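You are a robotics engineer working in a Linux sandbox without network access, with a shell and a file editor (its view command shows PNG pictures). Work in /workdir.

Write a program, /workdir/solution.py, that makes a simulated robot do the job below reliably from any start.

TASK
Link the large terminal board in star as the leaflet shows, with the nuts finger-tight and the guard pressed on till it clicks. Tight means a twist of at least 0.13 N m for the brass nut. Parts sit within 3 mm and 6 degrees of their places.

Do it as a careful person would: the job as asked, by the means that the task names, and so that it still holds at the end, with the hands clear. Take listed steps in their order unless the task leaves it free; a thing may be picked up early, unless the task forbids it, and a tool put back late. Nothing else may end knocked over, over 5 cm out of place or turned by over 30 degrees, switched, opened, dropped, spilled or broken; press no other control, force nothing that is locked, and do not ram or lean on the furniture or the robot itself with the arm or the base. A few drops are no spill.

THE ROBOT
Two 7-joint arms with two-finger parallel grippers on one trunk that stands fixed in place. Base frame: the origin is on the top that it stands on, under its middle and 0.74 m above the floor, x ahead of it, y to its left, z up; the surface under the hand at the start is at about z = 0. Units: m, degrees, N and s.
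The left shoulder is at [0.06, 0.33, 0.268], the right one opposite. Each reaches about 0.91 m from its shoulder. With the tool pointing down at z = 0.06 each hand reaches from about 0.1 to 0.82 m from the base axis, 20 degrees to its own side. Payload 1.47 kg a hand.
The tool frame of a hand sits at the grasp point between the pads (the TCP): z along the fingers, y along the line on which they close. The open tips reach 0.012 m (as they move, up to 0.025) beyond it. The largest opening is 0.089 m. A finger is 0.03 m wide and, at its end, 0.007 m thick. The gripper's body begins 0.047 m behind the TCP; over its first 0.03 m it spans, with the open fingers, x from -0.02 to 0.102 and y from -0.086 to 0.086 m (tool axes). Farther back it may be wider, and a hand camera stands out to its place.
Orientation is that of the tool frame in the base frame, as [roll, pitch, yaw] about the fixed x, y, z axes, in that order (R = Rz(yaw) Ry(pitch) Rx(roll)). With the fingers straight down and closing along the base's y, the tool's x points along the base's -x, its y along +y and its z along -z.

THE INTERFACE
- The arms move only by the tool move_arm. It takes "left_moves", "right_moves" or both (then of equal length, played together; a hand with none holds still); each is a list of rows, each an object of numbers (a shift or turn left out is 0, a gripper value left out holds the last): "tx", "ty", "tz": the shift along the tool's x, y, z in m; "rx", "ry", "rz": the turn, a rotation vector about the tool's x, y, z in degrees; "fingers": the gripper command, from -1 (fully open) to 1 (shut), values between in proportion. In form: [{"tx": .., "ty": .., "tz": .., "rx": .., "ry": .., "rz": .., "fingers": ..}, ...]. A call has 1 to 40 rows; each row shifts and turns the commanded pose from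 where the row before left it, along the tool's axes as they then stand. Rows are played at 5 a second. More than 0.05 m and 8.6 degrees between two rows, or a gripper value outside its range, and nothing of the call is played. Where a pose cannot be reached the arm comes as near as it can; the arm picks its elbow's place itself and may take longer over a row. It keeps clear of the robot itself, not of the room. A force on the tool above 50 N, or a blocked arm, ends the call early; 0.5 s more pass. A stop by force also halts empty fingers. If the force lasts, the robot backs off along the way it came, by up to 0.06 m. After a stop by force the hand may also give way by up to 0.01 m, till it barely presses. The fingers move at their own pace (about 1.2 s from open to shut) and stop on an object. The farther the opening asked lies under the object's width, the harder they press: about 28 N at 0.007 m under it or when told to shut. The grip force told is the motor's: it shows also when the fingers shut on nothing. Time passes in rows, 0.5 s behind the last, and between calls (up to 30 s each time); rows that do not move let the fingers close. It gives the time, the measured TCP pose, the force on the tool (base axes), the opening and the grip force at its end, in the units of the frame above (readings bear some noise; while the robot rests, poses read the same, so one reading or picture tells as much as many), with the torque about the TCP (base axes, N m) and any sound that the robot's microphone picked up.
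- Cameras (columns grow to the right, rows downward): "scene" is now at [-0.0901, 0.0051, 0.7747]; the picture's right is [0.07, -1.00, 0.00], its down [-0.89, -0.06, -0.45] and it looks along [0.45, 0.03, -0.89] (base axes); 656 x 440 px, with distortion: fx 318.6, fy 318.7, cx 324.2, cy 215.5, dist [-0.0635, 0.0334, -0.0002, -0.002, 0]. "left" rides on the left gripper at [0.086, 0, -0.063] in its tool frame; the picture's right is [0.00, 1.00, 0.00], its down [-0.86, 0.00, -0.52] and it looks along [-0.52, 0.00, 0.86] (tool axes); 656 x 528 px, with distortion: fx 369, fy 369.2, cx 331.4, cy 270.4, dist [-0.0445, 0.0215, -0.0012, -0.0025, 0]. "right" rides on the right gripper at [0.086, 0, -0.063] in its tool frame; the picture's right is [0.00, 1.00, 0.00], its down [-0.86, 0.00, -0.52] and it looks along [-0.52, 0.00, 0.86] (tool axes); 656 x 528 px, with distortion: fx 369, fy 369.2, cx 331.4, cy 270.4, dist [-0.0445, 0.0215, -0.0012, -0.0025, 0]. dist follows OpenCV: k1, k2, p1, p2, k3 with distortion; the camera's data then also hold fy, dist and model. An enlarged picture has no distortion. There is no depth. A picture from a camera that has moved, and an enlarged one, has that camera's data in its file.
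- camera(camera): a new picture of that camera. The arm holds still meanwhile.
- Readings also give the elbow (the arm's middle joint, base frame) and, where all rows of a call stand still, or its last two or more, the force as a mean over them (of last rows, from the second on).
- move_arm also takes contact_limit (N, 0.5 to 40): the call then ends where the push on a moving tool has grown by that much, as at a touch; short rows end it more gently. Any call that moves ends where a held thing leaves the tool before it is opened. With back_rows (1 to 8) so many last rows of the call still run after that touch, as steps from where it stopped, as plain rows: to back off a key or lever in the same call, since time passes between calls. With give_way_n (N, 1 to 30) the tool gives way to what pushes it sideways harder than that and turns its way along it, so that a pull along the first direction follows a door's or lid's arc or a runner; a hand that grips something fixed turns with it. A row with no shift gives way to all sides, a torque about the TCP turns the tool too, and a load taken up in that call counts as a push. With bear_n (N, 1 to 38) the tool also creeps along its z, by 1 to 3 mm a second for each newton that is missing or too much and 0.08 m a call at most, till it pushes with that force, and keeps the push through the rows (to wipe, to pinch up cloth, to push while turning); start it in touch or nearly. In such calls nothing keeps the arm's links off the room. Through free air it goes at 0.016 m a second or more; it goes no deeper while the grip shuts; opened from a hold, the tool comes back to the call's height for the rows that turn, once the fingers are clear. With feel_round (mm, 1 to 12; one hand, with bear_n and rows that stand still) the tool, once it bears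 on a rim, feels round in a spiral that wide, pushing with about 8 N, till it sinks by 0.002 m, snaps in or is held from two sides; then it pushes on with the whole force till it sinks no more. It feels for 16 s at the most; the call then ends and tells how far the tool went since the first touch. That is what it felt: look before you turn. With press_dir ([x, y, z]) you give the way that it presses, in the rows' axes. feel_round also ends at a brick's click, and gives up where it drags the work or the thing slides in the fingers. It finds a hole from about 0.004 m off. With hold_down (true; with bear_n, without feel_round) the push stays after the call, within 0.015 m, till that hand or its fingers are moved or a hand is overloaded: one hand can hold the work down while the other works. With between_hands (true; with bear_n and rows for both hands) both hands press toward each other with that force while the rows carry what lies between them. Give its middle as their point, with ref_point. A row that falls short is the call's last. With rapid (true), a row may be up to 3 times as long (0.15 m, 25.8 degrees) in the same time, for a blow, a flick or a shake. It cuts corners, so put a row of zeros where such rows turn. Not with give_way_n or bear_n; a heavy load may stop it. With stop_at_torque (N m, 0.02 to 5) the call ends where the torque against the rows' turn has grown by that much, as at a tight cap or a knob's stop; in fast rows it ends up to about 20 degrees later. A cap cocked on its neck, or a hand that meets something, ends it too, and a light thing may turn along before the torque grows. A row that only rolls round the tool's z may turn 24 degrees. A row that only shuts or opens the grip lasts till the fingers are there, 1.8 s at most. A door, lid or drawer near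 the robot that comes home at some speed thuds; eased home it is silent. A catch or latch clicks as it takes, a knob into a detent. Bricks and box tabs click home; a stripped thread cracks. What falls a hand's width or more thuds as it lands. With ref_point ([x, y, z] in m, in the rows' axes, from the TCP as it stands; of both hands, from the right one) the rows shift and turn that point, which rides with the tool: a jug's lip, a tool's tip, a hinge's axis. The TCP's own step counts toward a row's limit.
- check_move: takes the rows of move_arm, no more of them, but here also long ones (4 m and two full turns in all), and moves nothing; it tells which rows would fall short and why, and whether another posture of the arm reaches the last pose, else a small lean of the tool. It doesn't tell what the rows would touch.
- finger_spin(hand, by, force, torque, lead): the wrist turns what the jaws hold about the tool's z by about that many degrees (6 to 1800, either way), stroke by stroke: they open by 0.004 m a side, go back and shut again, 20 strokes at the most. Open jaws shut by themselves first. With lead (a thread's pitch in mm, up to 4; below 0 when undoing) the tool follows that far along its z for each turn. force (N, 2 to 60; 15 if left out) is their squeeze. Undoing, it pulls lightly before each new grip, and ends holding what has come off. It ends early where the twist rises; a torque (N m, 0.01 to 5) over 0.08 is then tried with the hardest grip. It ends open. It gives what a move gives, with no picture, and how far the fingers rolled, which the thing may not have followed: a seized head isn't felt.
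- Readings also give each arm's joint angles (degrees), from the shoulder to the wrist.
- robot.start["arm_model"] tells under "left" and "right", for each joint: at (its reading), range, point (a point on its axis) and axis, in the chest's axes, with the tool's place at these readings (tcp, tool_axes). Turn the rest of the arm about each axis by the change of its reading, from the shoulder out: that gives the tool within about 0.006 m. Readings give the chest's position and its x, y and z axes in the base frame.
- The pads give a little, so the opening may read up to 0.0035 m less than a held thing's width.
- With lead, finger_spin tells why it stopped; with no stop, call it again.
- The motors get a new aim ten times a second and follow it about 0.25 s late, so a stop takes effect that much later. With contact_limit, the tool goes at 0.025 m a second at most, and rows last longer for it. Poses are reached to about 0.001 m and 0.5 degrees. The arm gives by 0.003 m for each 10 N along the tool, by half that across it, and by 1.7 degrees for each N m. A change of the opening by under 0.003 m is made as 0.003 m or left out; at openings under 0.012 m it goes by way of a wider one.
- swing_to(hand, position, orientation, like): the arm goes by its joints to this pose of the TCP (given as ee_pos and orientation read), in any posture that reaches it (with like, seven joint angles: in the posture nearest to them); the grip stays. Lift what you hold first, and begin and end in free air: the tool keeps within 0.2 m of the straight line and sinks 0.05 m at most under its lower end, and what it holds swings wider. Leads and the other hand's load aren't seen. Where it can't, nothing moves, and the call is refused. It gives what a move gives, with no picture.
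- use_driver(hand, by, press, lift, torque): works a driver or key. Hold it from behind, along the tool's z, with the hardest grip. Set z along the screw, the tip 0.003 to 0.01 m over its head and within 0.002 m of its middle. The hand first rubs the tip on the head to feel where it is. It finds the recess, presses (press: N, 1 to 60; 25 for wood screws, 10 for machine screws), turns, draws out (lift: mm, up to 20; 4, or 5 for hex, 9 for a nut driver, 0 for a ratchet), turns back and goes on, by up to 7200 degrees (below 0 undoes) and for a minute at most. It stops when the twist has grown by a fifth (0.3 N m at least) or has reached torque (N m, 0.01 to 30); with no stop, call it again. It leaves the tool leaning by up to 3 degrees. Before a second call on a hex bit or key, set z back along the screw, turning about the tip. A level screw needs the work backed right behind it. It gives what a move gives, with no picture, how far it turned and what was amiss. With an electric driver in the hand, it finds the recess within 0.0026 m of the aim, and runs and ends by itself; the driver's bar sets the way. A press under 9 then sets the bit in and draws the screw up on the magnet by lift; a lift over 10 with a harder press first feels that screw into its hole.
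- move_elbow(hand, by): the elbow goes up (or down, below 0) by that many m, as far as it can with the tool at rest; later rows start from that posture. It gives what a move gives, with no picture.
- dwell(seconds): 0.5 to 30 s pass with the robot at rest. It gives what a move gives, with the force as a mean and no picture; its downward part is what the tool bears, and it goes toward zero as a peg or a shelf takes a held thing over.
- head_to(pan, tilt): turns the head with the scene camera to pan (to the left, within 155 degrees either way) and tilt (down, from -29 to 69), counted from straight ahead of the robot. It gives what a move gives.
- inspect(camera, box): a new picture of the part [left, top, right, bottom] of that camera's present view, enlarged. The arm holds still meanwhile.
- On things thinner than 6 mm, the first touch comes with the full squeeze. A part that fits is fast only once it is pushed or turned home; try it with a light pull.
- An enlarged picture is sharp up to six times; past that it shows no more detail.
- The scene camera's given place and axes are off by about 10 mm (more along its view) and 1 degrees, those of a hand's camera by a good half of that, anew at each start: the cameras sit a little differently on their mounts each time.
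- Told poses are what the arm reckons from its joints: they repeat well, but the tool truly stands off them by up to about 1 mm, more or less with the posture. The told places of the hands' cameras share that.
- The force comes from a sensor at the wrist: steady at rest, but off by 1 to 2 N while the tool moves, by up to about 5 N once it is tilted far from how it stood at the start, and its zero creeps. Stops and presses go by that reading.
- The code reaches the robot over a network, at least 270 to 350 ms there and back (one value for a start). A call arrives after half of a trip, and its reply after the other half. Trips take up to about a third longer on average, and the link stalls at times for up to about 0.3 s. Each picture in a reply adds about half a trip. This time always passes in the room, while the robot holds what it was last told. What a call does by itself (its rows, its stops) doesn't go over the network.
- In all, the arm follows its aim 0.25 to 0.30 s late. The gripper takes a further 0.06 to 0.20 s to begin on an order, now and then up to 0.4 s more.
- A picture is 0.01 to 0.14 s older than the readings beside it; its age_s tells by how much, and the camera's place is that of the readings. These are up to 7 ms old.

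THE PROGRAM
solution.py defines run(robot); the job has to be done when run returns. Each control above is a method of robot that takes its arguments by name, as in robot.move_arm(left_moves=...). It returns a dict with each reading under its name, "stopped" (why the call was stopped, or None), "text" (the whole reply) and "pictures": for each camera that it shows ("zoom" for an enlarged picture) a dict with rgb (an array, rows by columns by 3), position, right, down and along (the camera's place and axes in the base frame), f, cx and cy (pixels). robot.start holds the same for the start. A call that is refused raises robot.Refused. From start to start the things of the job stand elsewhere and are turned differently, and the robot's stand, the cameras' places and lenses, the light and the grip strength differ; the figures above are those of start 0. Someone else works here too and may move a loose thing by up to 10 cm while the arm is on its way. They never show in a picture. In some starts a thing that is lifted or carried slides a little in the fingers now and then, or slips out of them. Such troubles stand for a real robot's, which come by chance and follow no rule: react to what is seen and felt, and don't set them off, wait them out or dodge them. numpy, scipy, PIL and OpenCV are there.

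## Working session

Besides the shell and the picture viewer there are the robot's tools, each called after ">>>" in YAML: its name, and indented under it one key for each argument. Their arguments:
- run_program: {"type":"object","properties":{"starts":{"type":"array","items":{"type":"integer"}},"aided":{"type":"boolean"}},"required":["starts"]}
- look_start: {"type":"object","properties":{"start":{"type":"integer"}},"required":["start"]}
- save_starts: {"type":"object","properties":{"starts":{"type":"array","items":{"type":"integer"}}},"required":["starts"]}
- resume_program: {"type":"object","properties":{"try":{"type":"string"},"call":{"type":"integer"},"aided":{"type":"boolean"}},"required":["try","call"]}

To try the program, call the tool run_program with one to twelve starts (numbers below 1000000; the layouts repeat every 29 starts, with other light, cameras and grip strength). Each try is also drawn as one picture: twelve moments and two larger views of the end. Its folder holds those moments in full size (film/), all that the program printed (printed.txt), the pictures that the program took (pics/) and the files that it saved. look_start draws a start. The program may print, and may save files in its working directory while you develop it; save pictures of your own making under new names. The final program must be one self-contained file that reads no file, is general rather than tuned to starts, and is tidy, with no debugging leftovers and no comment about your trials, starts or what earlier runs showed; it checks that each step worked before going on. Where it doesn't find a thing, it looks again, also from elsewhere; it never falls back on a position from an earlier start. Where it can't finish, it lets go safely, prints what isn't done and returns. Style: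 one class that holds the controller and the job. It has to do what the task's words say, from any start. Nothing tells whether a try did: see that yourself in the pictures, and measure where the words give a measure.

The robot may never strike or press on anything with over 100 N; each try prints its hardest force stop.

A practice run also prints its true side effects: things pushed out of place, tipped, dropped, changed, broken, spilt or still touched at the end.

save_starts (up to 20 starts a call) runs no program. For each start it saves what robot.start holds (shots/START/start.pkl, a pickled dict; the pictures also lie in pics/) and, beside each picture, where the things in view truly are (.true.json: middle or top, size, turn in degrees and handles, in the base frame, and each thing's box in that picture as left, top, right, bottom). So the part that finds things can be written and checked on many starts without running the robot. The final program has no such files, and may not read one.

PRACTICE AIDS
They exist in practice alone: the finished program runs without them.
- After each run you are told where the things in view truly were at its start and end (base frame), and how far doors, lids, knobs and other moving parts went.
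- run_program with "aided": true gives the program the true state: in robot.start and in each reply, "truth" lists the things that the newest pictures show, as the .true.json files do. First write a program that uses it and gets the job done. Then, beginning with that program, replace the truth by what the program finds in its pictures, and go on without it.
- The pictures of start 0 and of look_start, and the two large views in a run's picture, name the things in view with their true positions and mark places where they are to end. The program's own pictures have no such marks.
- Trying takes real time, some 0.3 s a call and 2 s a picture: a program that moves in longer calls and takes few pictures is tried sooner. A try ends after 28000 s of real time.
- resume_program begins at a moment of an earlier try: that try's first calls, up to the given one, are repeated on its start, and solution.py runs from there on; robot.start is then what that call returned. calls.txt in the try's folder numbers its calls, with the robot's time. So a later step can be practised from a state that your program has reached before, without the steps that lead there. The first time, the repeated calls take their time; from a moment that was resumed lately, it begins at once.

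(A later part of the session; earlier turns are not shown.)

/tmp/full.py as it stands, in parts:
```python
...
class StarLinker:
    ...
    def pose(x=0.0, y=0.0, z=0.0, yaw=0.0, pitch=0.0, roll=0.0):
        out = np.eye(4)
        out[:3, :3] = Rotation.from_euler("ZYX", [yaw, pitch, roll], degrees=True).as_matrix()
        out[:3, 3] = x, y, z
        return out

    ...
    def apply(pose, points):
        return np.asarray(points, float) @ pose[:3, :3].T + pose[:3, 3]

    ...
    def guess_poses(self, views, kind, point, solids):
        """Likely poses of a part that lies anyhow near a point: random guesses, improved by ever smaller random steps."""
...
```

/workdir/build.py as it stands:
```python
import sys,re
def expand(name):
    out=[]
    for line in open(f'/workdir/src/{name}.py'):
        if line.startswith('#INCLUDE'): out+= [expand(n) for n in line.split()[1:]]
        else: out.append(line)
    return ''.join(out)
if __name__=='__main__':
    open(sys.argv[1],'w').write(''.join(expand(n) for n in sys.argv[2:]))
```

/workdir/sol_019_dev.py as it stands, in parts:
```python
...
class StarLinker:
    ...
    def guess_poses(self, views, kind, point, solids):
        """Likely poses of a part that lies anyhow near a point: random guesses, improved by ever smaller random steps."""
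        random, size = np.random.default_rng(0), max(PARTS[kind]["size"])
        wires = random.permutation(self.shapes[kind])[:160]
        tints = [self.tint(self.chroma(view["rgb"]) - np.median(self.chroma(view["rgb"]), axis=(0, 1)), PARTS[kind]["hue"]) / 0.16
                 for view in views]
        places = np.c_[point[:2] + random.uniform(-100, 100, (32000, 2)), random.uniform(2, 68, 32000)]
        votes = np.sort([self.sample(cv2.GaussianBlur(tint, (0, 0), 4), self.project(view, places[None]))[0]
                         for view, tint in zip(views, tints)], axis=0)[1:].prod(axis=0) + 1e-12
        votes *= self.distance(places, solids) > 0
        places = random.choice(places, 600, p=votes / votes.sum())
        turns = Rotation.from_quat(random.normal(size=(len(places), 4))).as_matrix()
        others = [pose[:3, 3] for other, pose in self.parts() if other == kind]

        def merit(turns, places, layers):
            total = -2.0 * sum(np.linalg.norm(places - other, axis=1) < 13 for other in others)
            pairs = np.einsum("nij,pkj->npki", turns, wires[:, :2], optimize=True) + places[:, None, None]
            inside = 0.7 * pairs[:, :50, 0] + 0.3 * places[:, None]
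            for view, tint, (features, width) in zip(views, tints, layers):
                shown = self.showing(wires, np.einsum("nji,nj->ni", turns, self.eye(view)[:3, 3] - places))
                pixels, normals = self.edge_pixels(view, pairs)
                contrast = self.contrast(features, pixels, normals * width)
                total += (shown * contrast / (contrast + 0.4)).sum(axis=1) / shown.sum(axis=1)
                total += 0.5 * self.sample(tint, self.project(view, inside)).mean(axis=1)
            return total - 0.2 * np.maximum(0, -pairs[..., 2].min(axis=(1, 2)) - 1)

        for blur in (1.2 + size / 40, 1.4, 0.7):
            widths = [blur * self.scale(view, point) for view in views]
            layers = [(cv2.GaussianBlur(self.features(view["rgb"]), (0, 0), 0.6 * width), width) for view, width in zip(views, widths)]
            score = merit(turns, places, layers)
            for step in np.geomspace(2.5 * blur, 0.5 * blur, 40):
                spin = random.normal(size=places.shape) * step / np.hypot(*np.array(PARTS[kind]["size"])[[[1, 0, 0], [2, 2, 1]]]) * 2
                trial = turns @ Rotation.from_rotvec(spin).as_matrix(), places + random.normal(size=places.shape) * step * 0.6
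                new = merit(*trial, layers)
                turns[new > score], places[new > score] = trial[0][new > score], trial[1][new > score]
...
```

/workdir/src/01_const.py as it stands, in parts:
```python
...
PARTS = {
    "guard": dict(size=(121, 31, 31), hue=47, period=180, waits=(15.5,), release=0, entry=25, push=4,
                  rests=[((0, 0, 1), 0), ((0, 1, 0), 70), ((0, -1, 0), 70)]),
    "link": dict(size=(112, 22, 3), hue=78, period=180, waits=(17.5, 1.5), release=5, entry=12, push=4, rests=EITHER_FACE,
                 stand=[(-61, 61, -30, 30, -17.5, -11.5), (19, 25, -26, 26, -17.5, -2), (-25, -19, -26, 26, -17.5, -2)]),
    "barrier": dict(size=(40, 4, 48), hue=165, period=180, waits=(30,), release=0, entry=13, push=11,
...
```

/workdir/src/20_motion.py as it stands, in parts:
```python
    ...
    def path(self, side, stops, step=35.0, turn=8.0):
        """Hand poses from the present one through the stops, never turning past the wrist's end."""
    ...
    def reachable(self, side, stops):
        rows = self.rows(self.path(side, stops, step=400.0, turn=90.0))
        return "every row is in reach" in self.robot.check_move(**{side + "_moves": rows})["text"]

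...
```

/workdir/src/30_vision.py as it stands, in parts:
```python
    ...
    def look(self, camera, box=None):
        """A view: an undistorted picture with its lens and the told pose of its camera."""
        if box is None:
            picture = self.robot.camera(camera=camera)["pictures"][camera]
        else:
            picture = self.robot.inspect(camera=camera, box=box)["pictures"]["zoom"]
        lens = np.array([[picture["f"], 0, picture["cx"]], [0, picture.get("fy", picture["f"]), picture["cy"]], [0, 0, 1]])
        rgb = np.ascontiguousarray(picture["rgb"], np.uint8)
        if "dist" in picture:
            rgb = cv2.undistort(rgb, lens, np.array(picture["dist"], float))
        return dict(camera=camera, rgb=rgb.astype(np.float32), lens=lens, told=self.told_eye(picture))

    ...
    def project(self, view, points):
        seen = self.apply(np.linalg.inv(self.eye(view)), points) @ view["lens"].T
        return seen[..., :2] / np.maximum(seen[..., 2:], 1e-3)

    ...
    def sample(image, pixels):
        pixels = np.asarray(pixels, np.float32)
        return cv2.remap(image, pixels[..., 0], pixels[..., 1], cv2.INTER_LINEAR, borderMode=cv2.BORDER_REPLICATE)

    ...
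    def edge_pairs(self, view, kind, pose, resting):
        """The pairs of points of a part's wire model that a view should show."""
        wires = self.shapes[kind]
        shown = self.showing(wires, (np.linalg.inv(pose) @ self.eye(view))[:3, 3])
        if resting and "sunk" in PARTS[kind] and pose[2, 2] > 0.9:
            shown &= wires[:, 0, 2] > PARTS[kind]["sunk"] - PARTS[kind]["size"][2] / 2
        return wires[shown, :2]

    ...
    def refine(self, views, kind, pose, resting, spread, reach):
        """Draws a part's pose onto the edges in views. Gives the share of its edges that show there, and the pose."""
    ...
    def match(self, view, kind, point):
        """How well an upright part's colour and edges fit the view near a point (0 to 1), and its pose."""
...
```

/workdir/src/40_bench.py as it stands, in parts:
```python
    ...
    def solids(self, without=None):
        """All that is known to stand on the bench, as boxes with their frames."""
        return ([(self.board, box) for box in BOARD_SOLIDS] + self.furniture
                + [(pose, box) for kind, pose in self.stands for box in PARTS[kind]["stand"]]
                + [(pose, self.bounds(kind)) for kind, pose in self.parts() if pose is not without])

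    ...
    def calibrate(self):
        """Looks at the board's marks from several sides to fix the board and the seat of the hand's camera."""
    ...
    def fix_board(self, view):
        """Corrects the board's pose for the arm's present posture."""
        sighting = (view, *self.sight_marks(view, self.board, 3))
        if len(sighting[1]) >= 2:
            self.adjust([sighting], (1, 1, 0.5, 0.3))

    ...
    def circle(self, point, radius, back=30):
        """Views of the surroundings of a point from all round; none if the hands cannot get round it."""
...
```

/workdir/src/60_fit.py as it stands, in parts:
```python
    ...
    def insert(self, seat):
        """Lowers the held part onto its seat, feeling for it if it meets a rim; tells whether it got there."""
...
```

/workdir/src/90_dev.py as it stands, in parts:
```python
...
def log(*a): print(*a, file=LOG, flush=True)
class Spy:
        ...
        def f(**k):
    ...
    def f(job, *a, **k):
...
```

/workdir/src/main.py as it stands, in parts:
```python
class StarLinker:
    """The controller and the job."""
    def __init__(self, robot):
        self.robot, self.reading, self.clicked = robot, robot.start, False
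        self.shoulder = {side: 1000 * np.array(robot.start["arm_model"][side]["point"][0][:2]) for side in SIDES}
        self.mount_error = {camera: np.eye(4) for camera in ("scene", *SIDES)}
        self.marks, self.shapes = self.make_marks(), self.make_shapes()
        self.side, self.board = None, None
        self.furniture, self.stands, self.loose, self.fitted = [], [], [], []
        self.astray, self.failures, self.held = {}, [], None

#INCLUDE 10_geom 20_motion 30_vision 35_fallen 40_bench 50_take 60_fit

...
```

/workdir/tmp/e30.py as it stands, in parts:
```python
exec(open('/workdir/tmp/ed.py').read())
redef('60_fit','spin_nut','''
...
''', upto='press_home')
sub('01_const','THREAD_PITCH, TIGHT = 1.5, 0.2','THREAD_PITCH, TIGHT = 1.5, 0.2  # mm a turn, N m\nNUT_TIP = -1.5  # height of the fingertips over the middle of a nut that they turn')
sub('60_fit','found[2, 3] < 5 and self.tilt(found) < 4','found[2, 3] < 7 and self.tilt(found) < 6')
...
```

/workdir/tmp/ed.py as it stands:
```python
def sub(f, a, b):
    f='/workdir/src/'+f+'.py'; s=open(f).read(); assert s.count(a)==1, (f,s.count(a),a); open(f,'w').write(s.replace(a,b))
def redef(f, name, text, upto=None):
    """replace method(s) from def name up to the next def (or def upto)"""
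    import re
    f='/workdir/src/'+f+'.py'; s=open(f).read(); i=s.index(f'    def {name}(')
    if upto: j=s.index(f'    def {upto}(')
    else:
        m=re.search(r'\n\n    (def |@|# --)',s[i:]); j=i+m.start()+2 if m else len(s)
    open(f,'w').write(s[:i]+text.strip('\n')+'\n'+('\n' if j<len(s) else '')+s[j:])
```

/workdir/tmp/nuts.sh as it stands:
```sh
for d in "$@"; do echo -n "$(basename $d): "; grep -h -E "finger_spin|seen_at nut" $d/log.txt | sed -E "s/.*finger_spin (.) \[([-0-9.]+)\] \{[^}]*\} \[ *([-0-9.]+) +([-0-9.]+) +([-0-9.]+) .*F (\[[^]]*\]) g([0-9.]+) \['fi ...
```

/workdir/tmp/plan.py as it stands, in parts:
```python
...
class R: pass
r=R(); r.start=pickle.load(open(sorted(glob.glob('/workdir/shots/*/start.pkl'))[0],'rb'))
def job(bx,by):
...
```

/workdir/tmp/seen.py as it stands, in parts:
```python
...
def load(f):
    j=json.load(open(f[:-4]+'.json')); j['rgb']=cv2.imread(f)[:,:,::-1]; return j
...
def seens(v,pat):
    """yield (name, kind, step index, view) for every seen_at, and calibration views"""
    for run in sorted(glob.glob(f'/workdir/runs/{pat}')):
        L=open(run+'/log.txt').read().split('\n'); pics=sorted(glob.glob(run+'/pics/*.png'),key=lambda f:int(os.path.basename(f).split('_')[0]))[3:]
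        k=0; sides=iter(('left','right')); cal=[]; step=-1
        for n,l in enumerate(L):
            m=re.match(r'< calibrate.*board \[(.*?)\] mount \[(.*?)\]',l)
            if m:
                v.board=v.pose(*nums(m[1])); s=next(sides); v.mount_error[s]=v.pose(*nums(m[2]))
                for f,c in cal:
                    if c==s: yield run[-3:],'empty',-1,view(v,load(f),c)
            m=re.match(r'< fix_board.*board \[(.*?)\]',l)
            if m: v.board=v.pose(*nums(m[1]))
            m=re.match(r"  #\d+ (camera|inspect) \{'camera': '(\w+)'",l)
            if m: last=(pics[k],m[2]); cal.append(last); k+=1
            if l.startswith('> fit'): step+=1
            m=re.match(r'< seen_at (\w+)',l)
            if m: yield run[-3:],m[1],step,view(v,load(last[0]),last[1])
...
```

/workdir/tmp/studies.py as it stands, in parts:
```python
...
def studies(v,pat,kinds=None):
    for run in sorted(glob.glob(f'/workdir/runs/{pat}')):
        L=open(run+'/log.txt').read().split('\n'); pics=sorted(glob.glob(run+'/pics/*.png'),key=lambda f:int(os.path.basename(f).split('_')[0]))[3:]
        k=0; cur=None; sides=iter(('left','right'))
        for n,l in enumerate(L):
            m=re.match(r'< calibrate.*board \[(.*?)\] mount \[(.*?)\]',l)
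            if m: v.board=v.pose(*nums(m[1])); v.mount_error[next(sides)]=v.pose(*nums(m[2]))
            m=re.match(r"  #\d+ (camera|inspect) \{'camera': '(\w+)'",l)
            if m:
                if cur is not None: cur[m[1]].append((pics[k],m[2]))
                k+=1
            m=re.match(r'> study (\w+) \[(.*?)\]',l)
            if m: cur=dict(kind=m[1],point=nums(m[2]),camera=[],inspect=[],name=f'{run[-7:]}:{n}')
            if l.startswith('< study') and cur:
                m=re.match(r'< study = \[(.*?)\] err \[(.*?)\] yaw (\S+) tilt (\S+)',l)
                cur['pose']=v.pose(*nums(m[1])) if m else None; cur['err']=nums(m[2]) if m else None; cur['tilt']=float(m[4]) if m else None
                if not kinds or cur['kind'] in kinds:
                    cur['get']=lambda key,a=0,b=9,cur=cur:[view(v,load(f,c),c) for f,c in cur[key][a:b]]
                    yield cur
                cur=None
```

View /workdir/tmp/m.png

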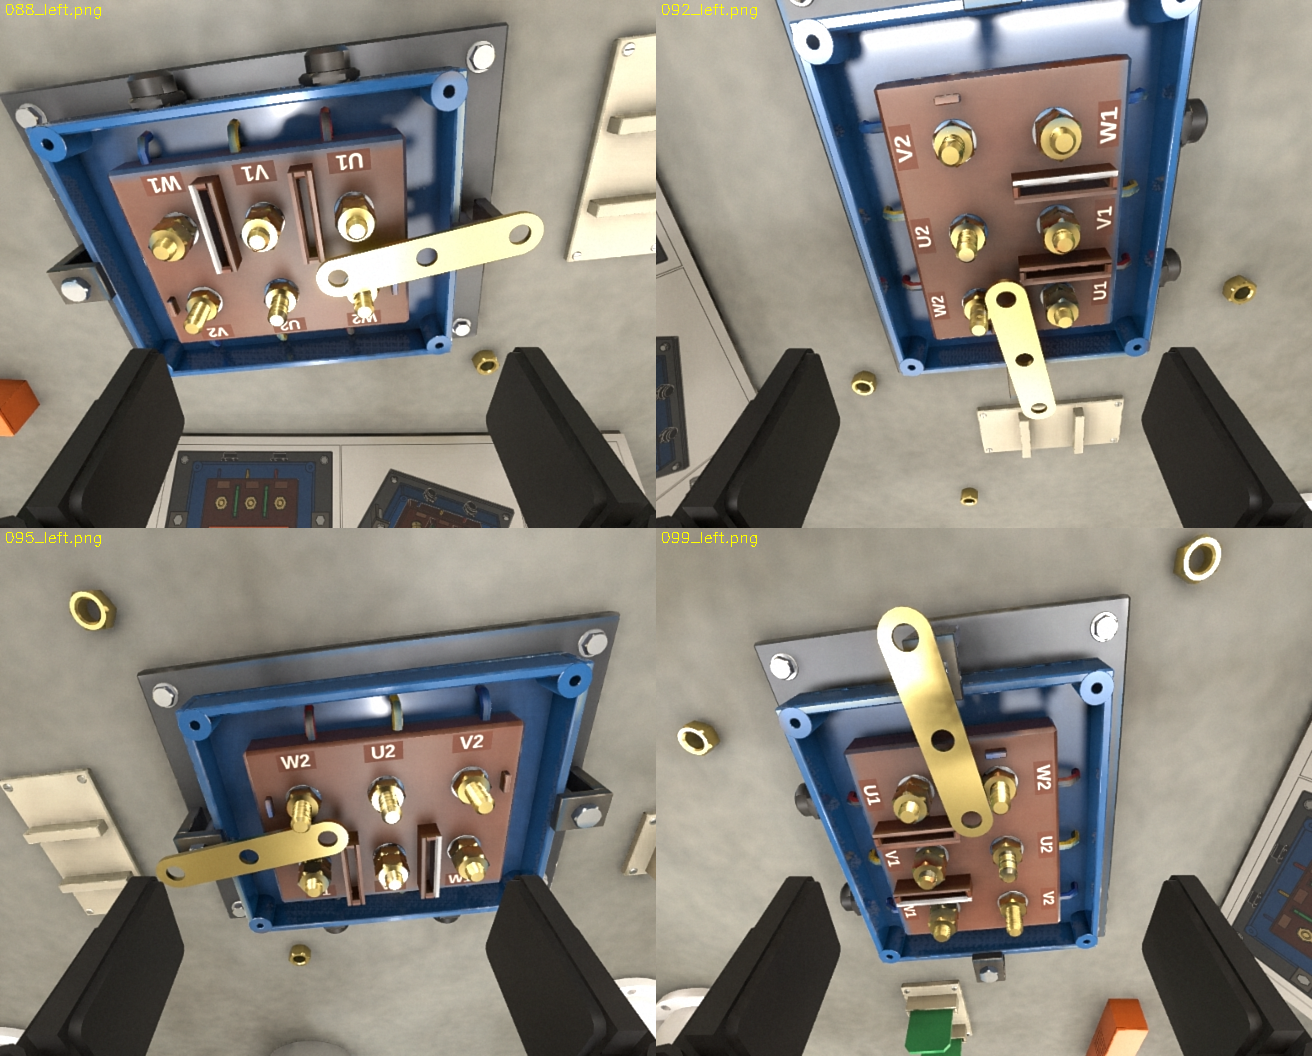

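```bash
cd /workdir; cat > tmp/h.py <<'EOF'
import sys,pickle,cv2,time,re,json,os,glob,numpy as np
sys.path.insert(0,'/workdir'); import build
np.set_printoptions(precision=1,suppress=True,linewidth=200)
src=''.join(build.expand(n) for n in ('00_head','01_const','main'))
open(f'/tmp/sol{os.getpid()}.py','w').write(src); exec(compile(src,f'/tmp/sol{os.getpid()}.py','exec'))
START=pickle.load(open(glob.glob('/workdir/shots/*/start.pkl')[0],'rb'))
class R:
    start=START
    class Refused(Exception): pass
    def camera(s,camera): return {'pictures':{camera:s.pic}}
    def inspect(s,camera,box): return {'pictures':{'zoom':s.pic}}
    def check_move(s,**k): return {'text':'every row is in reach'}
def make(): return StarLinker(R())
def view(v,f,cam):
    j=json.load(open(f[:-4]+'.json')); j['rgb']=cv2.imread(f)[:,:,::-1]; v.robot.pic=j; return v.look(cam)
def nums(s): return np.array([float(x) for x in s.split()])
def walk(v,run):
    """yields (line no, line, pictures so far) keeping board and mounts up to date"""
    L=open(run+'/log.txt').read().split('\n'); pics=sorted(glob.glob(run+'/pics/*.png'),key=lambda f:int(os.path.basename(f).split('_')[0]))[3:]
    got=[]; sides=iter(('left','right')); v.step=-1
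    for n,l in enumerate(L):
        m=re.match(r'< calibrate.*board \[(.*?)\] mount \[(.*?)\]',l)
        if m: v.board=v.pose(*nums(m[1])); v.mount_error[next(sides)]=v.pose(*nums(m[2]))
        m=re.match(r'< fix_board.*board \[(.*?)\]',l)
        if m: v.board=v.pose(*nums(m[1]))
        m=re.match(r"  #\d+ (camera|inspect) \{'camera': '(\w+)'",l)
        if m:
            if len(got)>=len(pics): return
            got.append((pics[len(got)],m[2],m[1]))
        if l.startswith('> fit'): v.step+=1
        yield n,l,got
def overlay(v,vw,kind,pose,pad=0.75,rest=True,txt=''):
    P=v.edge_pairs(vw,kind,pose,rest)[:,0]; uv=v.project(vw,v.apply(pose,P)); c=(uv.max(0)+uv.min(0))/2; h=int(np.ptp(uv,axis=0).max()*pad)+4
    k=160/h; M=np.array([[k,0,160-k*c[0]],[0,k,160-k*c[1]]]); im=cv2.warpAffine(vw['rgb'],M,(320,320),flags=cv2.INTER_CUBIC).clip(0,255).astype(np.uint8)
    for p in uv@M[:,:2].T+M[:,2]: cv2.circle(im,(int(round(p[0])),int(round(p[1]))),1,(255,0,255),-1)
    cv2.putText(im,txt,(3,14),0,.45,(255,255,0),1); return im
def mont(ims,cols,out,w=320,h=320):
    ims=[cv2.resize(np.uint8(np.clip(i,0,255))[:,:,::-1],(w,h),interpolation=cv2.INTER_AREA) for i in ims]
    while len(ims)%cols: ims.append(np.zeros_like(ims[0]))
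    cv2.imwrite(out,np.vstack([np.hstack(ims[i:i+cols]) for i in range(0,len(ims),cols)]))
def all_studies(pat):
    """studies with the true centre where a later study of the same search found it"""
    v=make(); out=[]
    for run in sorted(glob.glob(f'/workdir/runs/{pat}')):
        if not os.path.exists(run+'/log.txt'): continue
        cur=None; open_=[]
        for n,l,got in walk(v,run):
            m=re.match(r'> study (\w+) \[(.*?)\]',l)
            if m: cur=dict(kind=m[1],point=nums(m[2]),k=len(got),name=f'{os.path.basename(run)}:{n}',board=v.board.copy(),mount=dict(v.mount_error),true=None,step=v.step)
            if l.startswith('> pick') or l.startswith('< take') or l.startswith('< drags'): open_=[]
            if l.startswith('< study') and cur:
                cur['pics']=[g for g in got[cur['k']:] if g[2]=='camera'][:4]
                m=re.match(r'< study = \[(.*?)\] err \[(.*?)\] yaw (\S+) tilt (\S+)',l); cur['found']=bool(m); open_.append(cur); out.append(cur)
                if m:
                    for o in open_: o['true']=nums(m[1])[:3]-nums(m[2]); o['pose']=v.pose(*nums(m[1]))
                cur=None
    return out
EOF
python3 - <<'EOF'
exec(open('/workdir/tmp/h.py').read())
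S=[s for p in ('019*','02*','03*') for s in all_studies(p)]
for s in S:
    if s['name'].startswith('030_start250:7'): s['true']=np.array([356,-23,55.])
pickle.dump(S,open('tmp/S.pkl','wb'))
import collections
print(collections.Counter((s['kind'],s['found']) for s in S))
for s in S:
    if not s['found']: print(s['name'],s['kind'],s['point'],s['true'],None if s['true'] is None else round(np.abs(s['true']-s['point'])[:2].max()))
EOF
```

```text
Counter({('barrier', True): 173, ('link', True): 149, ('guard', True): 128, ('nut', True): 33, ('nut', False): 22, ('barrier', False): 10, ('guard', False): 6, ('link', False): 3})
020_start156:1089 nut [240.5 -10.4 112. ] [118. -69.   9.] 122
020_start156:1121 nut [ 122.7 -406.     5. ] [118. -69.   9.] 337
020_start157:285 nut [353.6  -6.2 113.4] None None
020_start157:305 nut [370.6 620.    5. ] None None
020_start157:317 nut [266.6 172.    5. ] None None
020_start157:327 nut [312.6 170.    5. ] None None
020_start157:337 nut [310.4  10.6   0. ] None None
020_start157:347 nut [ 310.7 -109.4    0. ] None None
020_start159:144 nut [433.5 143.2 111.9] None None
020_start159:164 nut [364.4 276.    5. ] None None
020_start159:176 nut [316.4 266.    5. ] None None
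020_start159:186 nut [360.6 109.9   0.1] None None
020_start159:208 nut [360.2 -10.1   0.1] None None
020_start159:220 nut [380.4 170.    5. ] None None
020_start160:190 nut [417.1  -8.2 111.4] [420. 143.   5.] 151
020_start161:453 nut [ 387.4 -111.9  111.5] None None
020_start161:479 nut [332.8 110.    5. ] None None
020_start161:491 nut [348.8  24.    5. ] None None
020_start161:501 nut [ 360.8 -209.8    0. ] None None
020_start161:524 nut [-9.2 72.   5. ] None None
020_start162:144 nut [350.   87.4 113.4] [281. 331.   5.] 244
020_start163:222 nut [381.8 -55.5 112.8] [227. 103.   5.] 158
020_start163:499 guard [ 458.7 -347.3  146.9] [ 243. -385.   15.] 216
020_start164:890 guard [349.7  46.5 199.7] [ 73. -20.  16.] 277
021_start166:76 link [ 283.1 -100.9  109.9] [259. -65.  47.] 36
021_start168:303 barrier [334.7 378.4  10. ] [336. 379.   2.] 1
021_start168:344 barrier [310.2  10.2   0.1] [336. 379.   2.] 369
021_start168:368 barrier [ 310.9 -109.8    0.1] [336. 379.   2.] 489
021_start168:552 barrier [ 338.9 -198.7  127.8] [ 540. -220.    2.] 201
021_start168:716 guard [244.3 -78.9 146.9] [ 72. -42.  15.] 172
025_start172:44 barrier [ 464. -259.    2.] None None
029_start235:298 barrier [ 266.8 -216.7  149.3] [ 233. -401.    2.] 184
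030_start244:156 barrier [ 275.5 -123.5  142.2] [  90. -152.   20.] 186
030_start244:591 guard [ 332.1 -134.5  146.8] [ 453. -234.   16.] 121
030_start246:809 guard [446.1 -63.6 146.7] [ 586. -251.   16.] 187
030_start249:181 barrier [308.9 -77.5 141.7] [ 344. -212.    2.] 134
030_start250:77 link [376.4 -69.8 108.6] [356. -23.  55.] 47
030_start250:104 link [ 359.6 -158.8   -0. ] None None
030_start250:274 barrier [ 299.4 -151.2   33.6] [ 299. -156.   33.] 5
030_start253:222 barrier [ 243.4 -109.1  151.9] [  12. -162.   20.] 231
030_start253:485 guard [ 283.  -100.1  145.4] [ 472. -132.   16.] 189
```

```bash
cd /workdir; python3 - <<'EOF'
exec(open('/workdir/tmp/ed.py').read())
sub('35_fallen','random, size = np.random.default_rng(0), max(PARTS[kind]["size"])','random, size = self.random, max(PARTS[kind]["size"])')
sub('main','self.astray, self.failures, self.held = {}, [], None','self.astray, self.failures, self.held = {}, [], None\n        self.random = np.random.default_rng(0)')
EOF
cat > tmp/gb.py <<'EOF'
exec(open('/workdir/tmp/h.py').read())
S=pickle.load(open('/workdir/tmp/S.pkl','rb')); v=make()
part,parts=int(sys.argv[1]),2
sel=[s for s in S if s['kind']=='link' and s['true'] is not None and s['true'][2]>25 and s['point'][2]>80]+[s for s in S if s['name'] in('021_start168:303','030_start250:274')]
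for s in sel[part::parts]:
    v.board=s['board']; v.mount_error=s['mount']; views=[view(v,f,c) for f,c,_ in s['pics']]; out=[]
    for seed in range(4):
        v.random=np.random.default_rng(seed); t=time.process_time()
        G=v.guess_poses(views,s['kind'],s['point'],v.solids())
        fits=[v.refine(views,s['kind'],g,False,(3,3,3,8,8,8),1.2) for g in G]
        sh,p=max(fits,key=lambda f:f[0]); out.append('%s%.2f'%('+' if np.linalg.norm(p[:3,3]-s['true'])<6 else '-',sh))
    print(s['name'],s['kind'],s['true'],out,'%.1fs'%(time.process_time()-t),flush=True)
EOF
export OMP_NUM_THREADS=1; (python3 tmp/gb.py 0 > tmp/o1.txt &  python3 tmp/gb.py 1 > tmp/o2.txt; wait); cat tmp/o1.txt tmp/o2.txt
```

```text
020_start156:741 link [315. -52.  45.] ['+0.70', '+0.70', '-0.34', '+0.70'] 10.6s
021_start168:74 link [325.  81.  33.] ['+0.67', '+0.67', '+0.59', '+0.67'] 10.8s
021_start170:150 link [314.  11.  51.] ['+0.61', '+0.61', '+0.61', '+0.61'] 10.3s
030_start244:81 link [332. -50.  58.] ['+0.64', '+0.64', '+0.64', '+0.64'] 11.0s
030_start250:77 link [356. -23.  55.] ['-0.29', '-0.30', '-0.37', '-0.29'] 11.0s
030_start250:274 barrier [ 299. -156.   33.] ['+0.56', '+0.57', '+0.56', '+0.57'] 8.7s
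021_start166:76 link [259. -65.  47.] ['+0.33', '+0.53', '+0.52', '-0.34'] 10.6s
021_start170:73 link [364.  42.  49.] ['+0.66', '+0.66', '+0.66', '+0.66'] 10.7s
021_start171:111 link [365.  -2.  45.] ['+0.47', '+0.59', '+0.55', '+0.60'] 10.8s
030_start245:89 link [216. 106.  47.] ['+0.69', '+0.69', '+0.44', '-0.35'] 10.9sTraceback (most recent call last):
  File "/workdir/tmp/gb.py", line 10, in <module>
    fits=[v.refine(views,s['kind'],g,False,(3,3,3,8,8,8),1.2) for g in G]
          ~~~~~~~~^^^^^^^^^^^^^^^^^^^^^^^^^^^^^^^^^^^^^^^^^^^
  File "/tmp/sol11361.py", line 645, in refine
    weights, measures = zip(*[self.seek_edges(view, kind, moved, resting, width) for view in views])
    ^^^^^^^^^^^^^^^^^
ValueError: not enough values to unpack (expected 2, got 0)
```

```bash
cd /workdir; python3 - <<'EOF'
exec(open('/workdir/tmp/ed.py').read())
sub('35_fallen','''        turns = Rotation.from_quat(random.normal(size=(len(places), 4))).as_matrix()
        others = [pose[:3, 3] for other, pose in self.parts() if other == kind]

        def merit(turns, places, layers):
            total = -2.0 * sum(np.linalg.norm(places - other, axis=1) < 13 for other in others)
            pairs = np.einsum("nij,pkj->npki", turns, wires[:, :2], optimize=True) + places[:, None, None]
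            inside = 0.7 * pairs[:, :50, 0] + 0.3 * places[:, None]
            for view, tint, (features, width) in zip(views, tints, layers):
''','''        others = [pose[:3, 3] for other, pose in self.parts() if other == kind]

        def colour(turns, places):
            inside = 0.7 * wires[:50, 0] @ turns.transpose(0, 2, 1) + places[:, None]
            return sum(self.sample(tint, self.project(view, inside)).mean(axis=1) for view, tint in zip(views, tints))

        def merit(turns, places, layers):
            total = 0.5 * colour(turns, places) - 2.0 * sum(np.linalg.norm(places - other, axis=1) < 13 for other in others)
            pairs = np.einsum("nij,pkj->npki", turns, wires[:, :2], optimize=True) + places[:, None, None]
            for view, (features, width) in zip(views, layers):
''')
sub('35_fallen','''                total += 0.5 * self.sample(tint, self.project(view, inside)).mean(axis=1)
''','')
sub('35_fallen','''        for blur in (1.2 + size / 40, 1.4, 0.7):''','''        turns = np.array([Rotation.from_quat(random.normal(size=(len(places), 4))).as_matrix() for _ in range(60)])
        turns = turns[np.argmax([colour(choice, places) for choice in turns], axis=0), np.arange(len(places))]
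        for blur in (1.2 + size / 40, 1.4, 0.7):''')
EOF
sed -i "s/if s\['name'\] in('021_start168:303','030_start250:274')/if s['name'] in('030_start250:274',)/" tmp/gb.py
export OMP_NUM_THREADS=1; (timeout 550 python3 tmp/gb.py 0 > tmp/o1.txt &  timeout 550 python3 tmp/gb.py 1 > tmp/o2.txt; wait); cat tmp/o1.txt tmp/o2.txt; sed -n 303,312p runs/021_start168/log.txt | cut -c1-160
```

```text
020_start156:741 link [315. -52.  45.] ['+0.70', '+0.70', '+0.70', '+0.70'] 8.4s
021_start168:74 link [325.  81.  33.] ['+0.67', '+0.67', '+0.67', '+0.67'] 9.1s
021_start170:150 link [314.  11.  51.] ['+0.61', '+0.61', '+0.61', '+0.62'] 8.8s
030_start244:81 link [332. -50.  58.] ['+0.64', '+0.64', '+0.64', '+0.64'] 9.2s
030_start250:77 link [356. -23.  55.] ['-0.28', '-0.37', '-0.37', '-0.35'] 9.4s
021_start166:76 link [259. -65.  47.] ['+0.53', '+0.41', '+0.53', '-0.33'] 8.7s
021_start170:73 link [364.  42.  49.] ['+0.66', '+0.66', '+0.66', '+0.66'] 8.7s
021_start171:111 link [365.  -2.  45.] ['+0.60', '+0.60', '+0.60', '+0.60'] 8.9s
030_start245:89 link [216. 106.  47.] ['-0.34', '-0.35', '+0.40', '-0.34'] 9.1s
030_start250:274 barrier [ 299. -156.   33.] ['+0.57', '+0.57', '+0.56', '+0.57'] 7.1s
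> pick barrier [-25.   22.5  60.    0.    0.    0. ]
> study barrier [334.7 378.4  10. ]
  #285 t538 move_arm l [3]  [403.6 390.7 149.9   9.9  51.8  -0.3] F [-0.1 -0.3 -0.2] g56.8 
  #286 t544 move_arm l [20]  [ 127.7  600.9  361.2 -103.9   -0.2   -0.2] F [-0.4 -0.2 -0.4] g56.8 
  #287 t548 swing_to l []  [ 159.3  727.9  360.  -104.1    0.1    0. ] F [ 0.2  0.  -0.1] g56.8 
  #288 t552 swing_to r []  [ 128.6 -601.7  360.4  103.9    0.    -0.1] F [-0.5 -0.3 -0.4] g88.7 
  #289 t557 move_arm r [19]  [ 312.  -211.4  359.  -154.8    0.     0. ] F [-0.5 -0.4 -0.3] g88.7 
  #290 check: no
  #291 check: no
  #292 check: no
```

```bash
cd /workdir; ls src; wc -l src/*.py; cat mk.sh; cat src/main.py
```

```text
00_head.py
01_const.py
10_geom.py
20_motion.py
30_vision.py
35_fallen.py
40_bench.py
50_take.py
60_fit.py
90_dev.py
91_quick.py
92_drop.py
93_resume.py
94_par.py
95_undo.py
exp_collect.py
exp_drop.py
exp_reach.py
main.py
    30 src/00_head.py
    80 src/01_const.py
    62 src/10_geom.py
   167 src/20_motion.py
   352 src/30_vision.py
    63 src/35_fallen.py
   208 src/40_bench.py
   251 src/50_take.py
   215 src/60_fit.py
    76 src/90_dev.py
     5 src/91_quick.py
    27 src/92_drop.py
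     7 src/93_resume.py
     2 src/94_par.py
     8 src/95_undo.py
    73 src/exp_collect.py
    35 src/exp_drop.py
    45 src/exp_reach.py
    20 src/main.py
  1726 total
#!/bin/bash
cd /workdir
if [ "$1" = final ]; then python3 build.py solution.py 00_head 01_const main; else python3 build.py solution.py 00_head 01_const main 90_dev "$@"; fi
python3 -m py_compile solution.py && wc -l solution.py


class StarLinker:
    """The controller and the job."""

    def __init__(self, robot):
        self.robot, self.reading, self.clicked = robot, robot.start, False
        self.shoulder = {side: 1000 * np.array(robot.start["arm_model"][side]["point"][0][:2]) for side in SIDES}
        self.mount_error = {camera: np.eye(4) for camera in ("scene", *SIDES)}
        self.marks, self.shapes = self.make_marks(), self.make_shapes()
        self.side, self.board = None, None
        self.furniture, self.stands, self.loose, self.fitted = [], [], [], []
        self.astray, self.failures, self.held = {}, [], None
        self.random = np.random.default_rng(0)

#INCLUDE 10_geom 20_motion 30_vision 35_fallen 40_bench 50_take 60_fit


def run(robot):
    StarLinker(robot).run()
```

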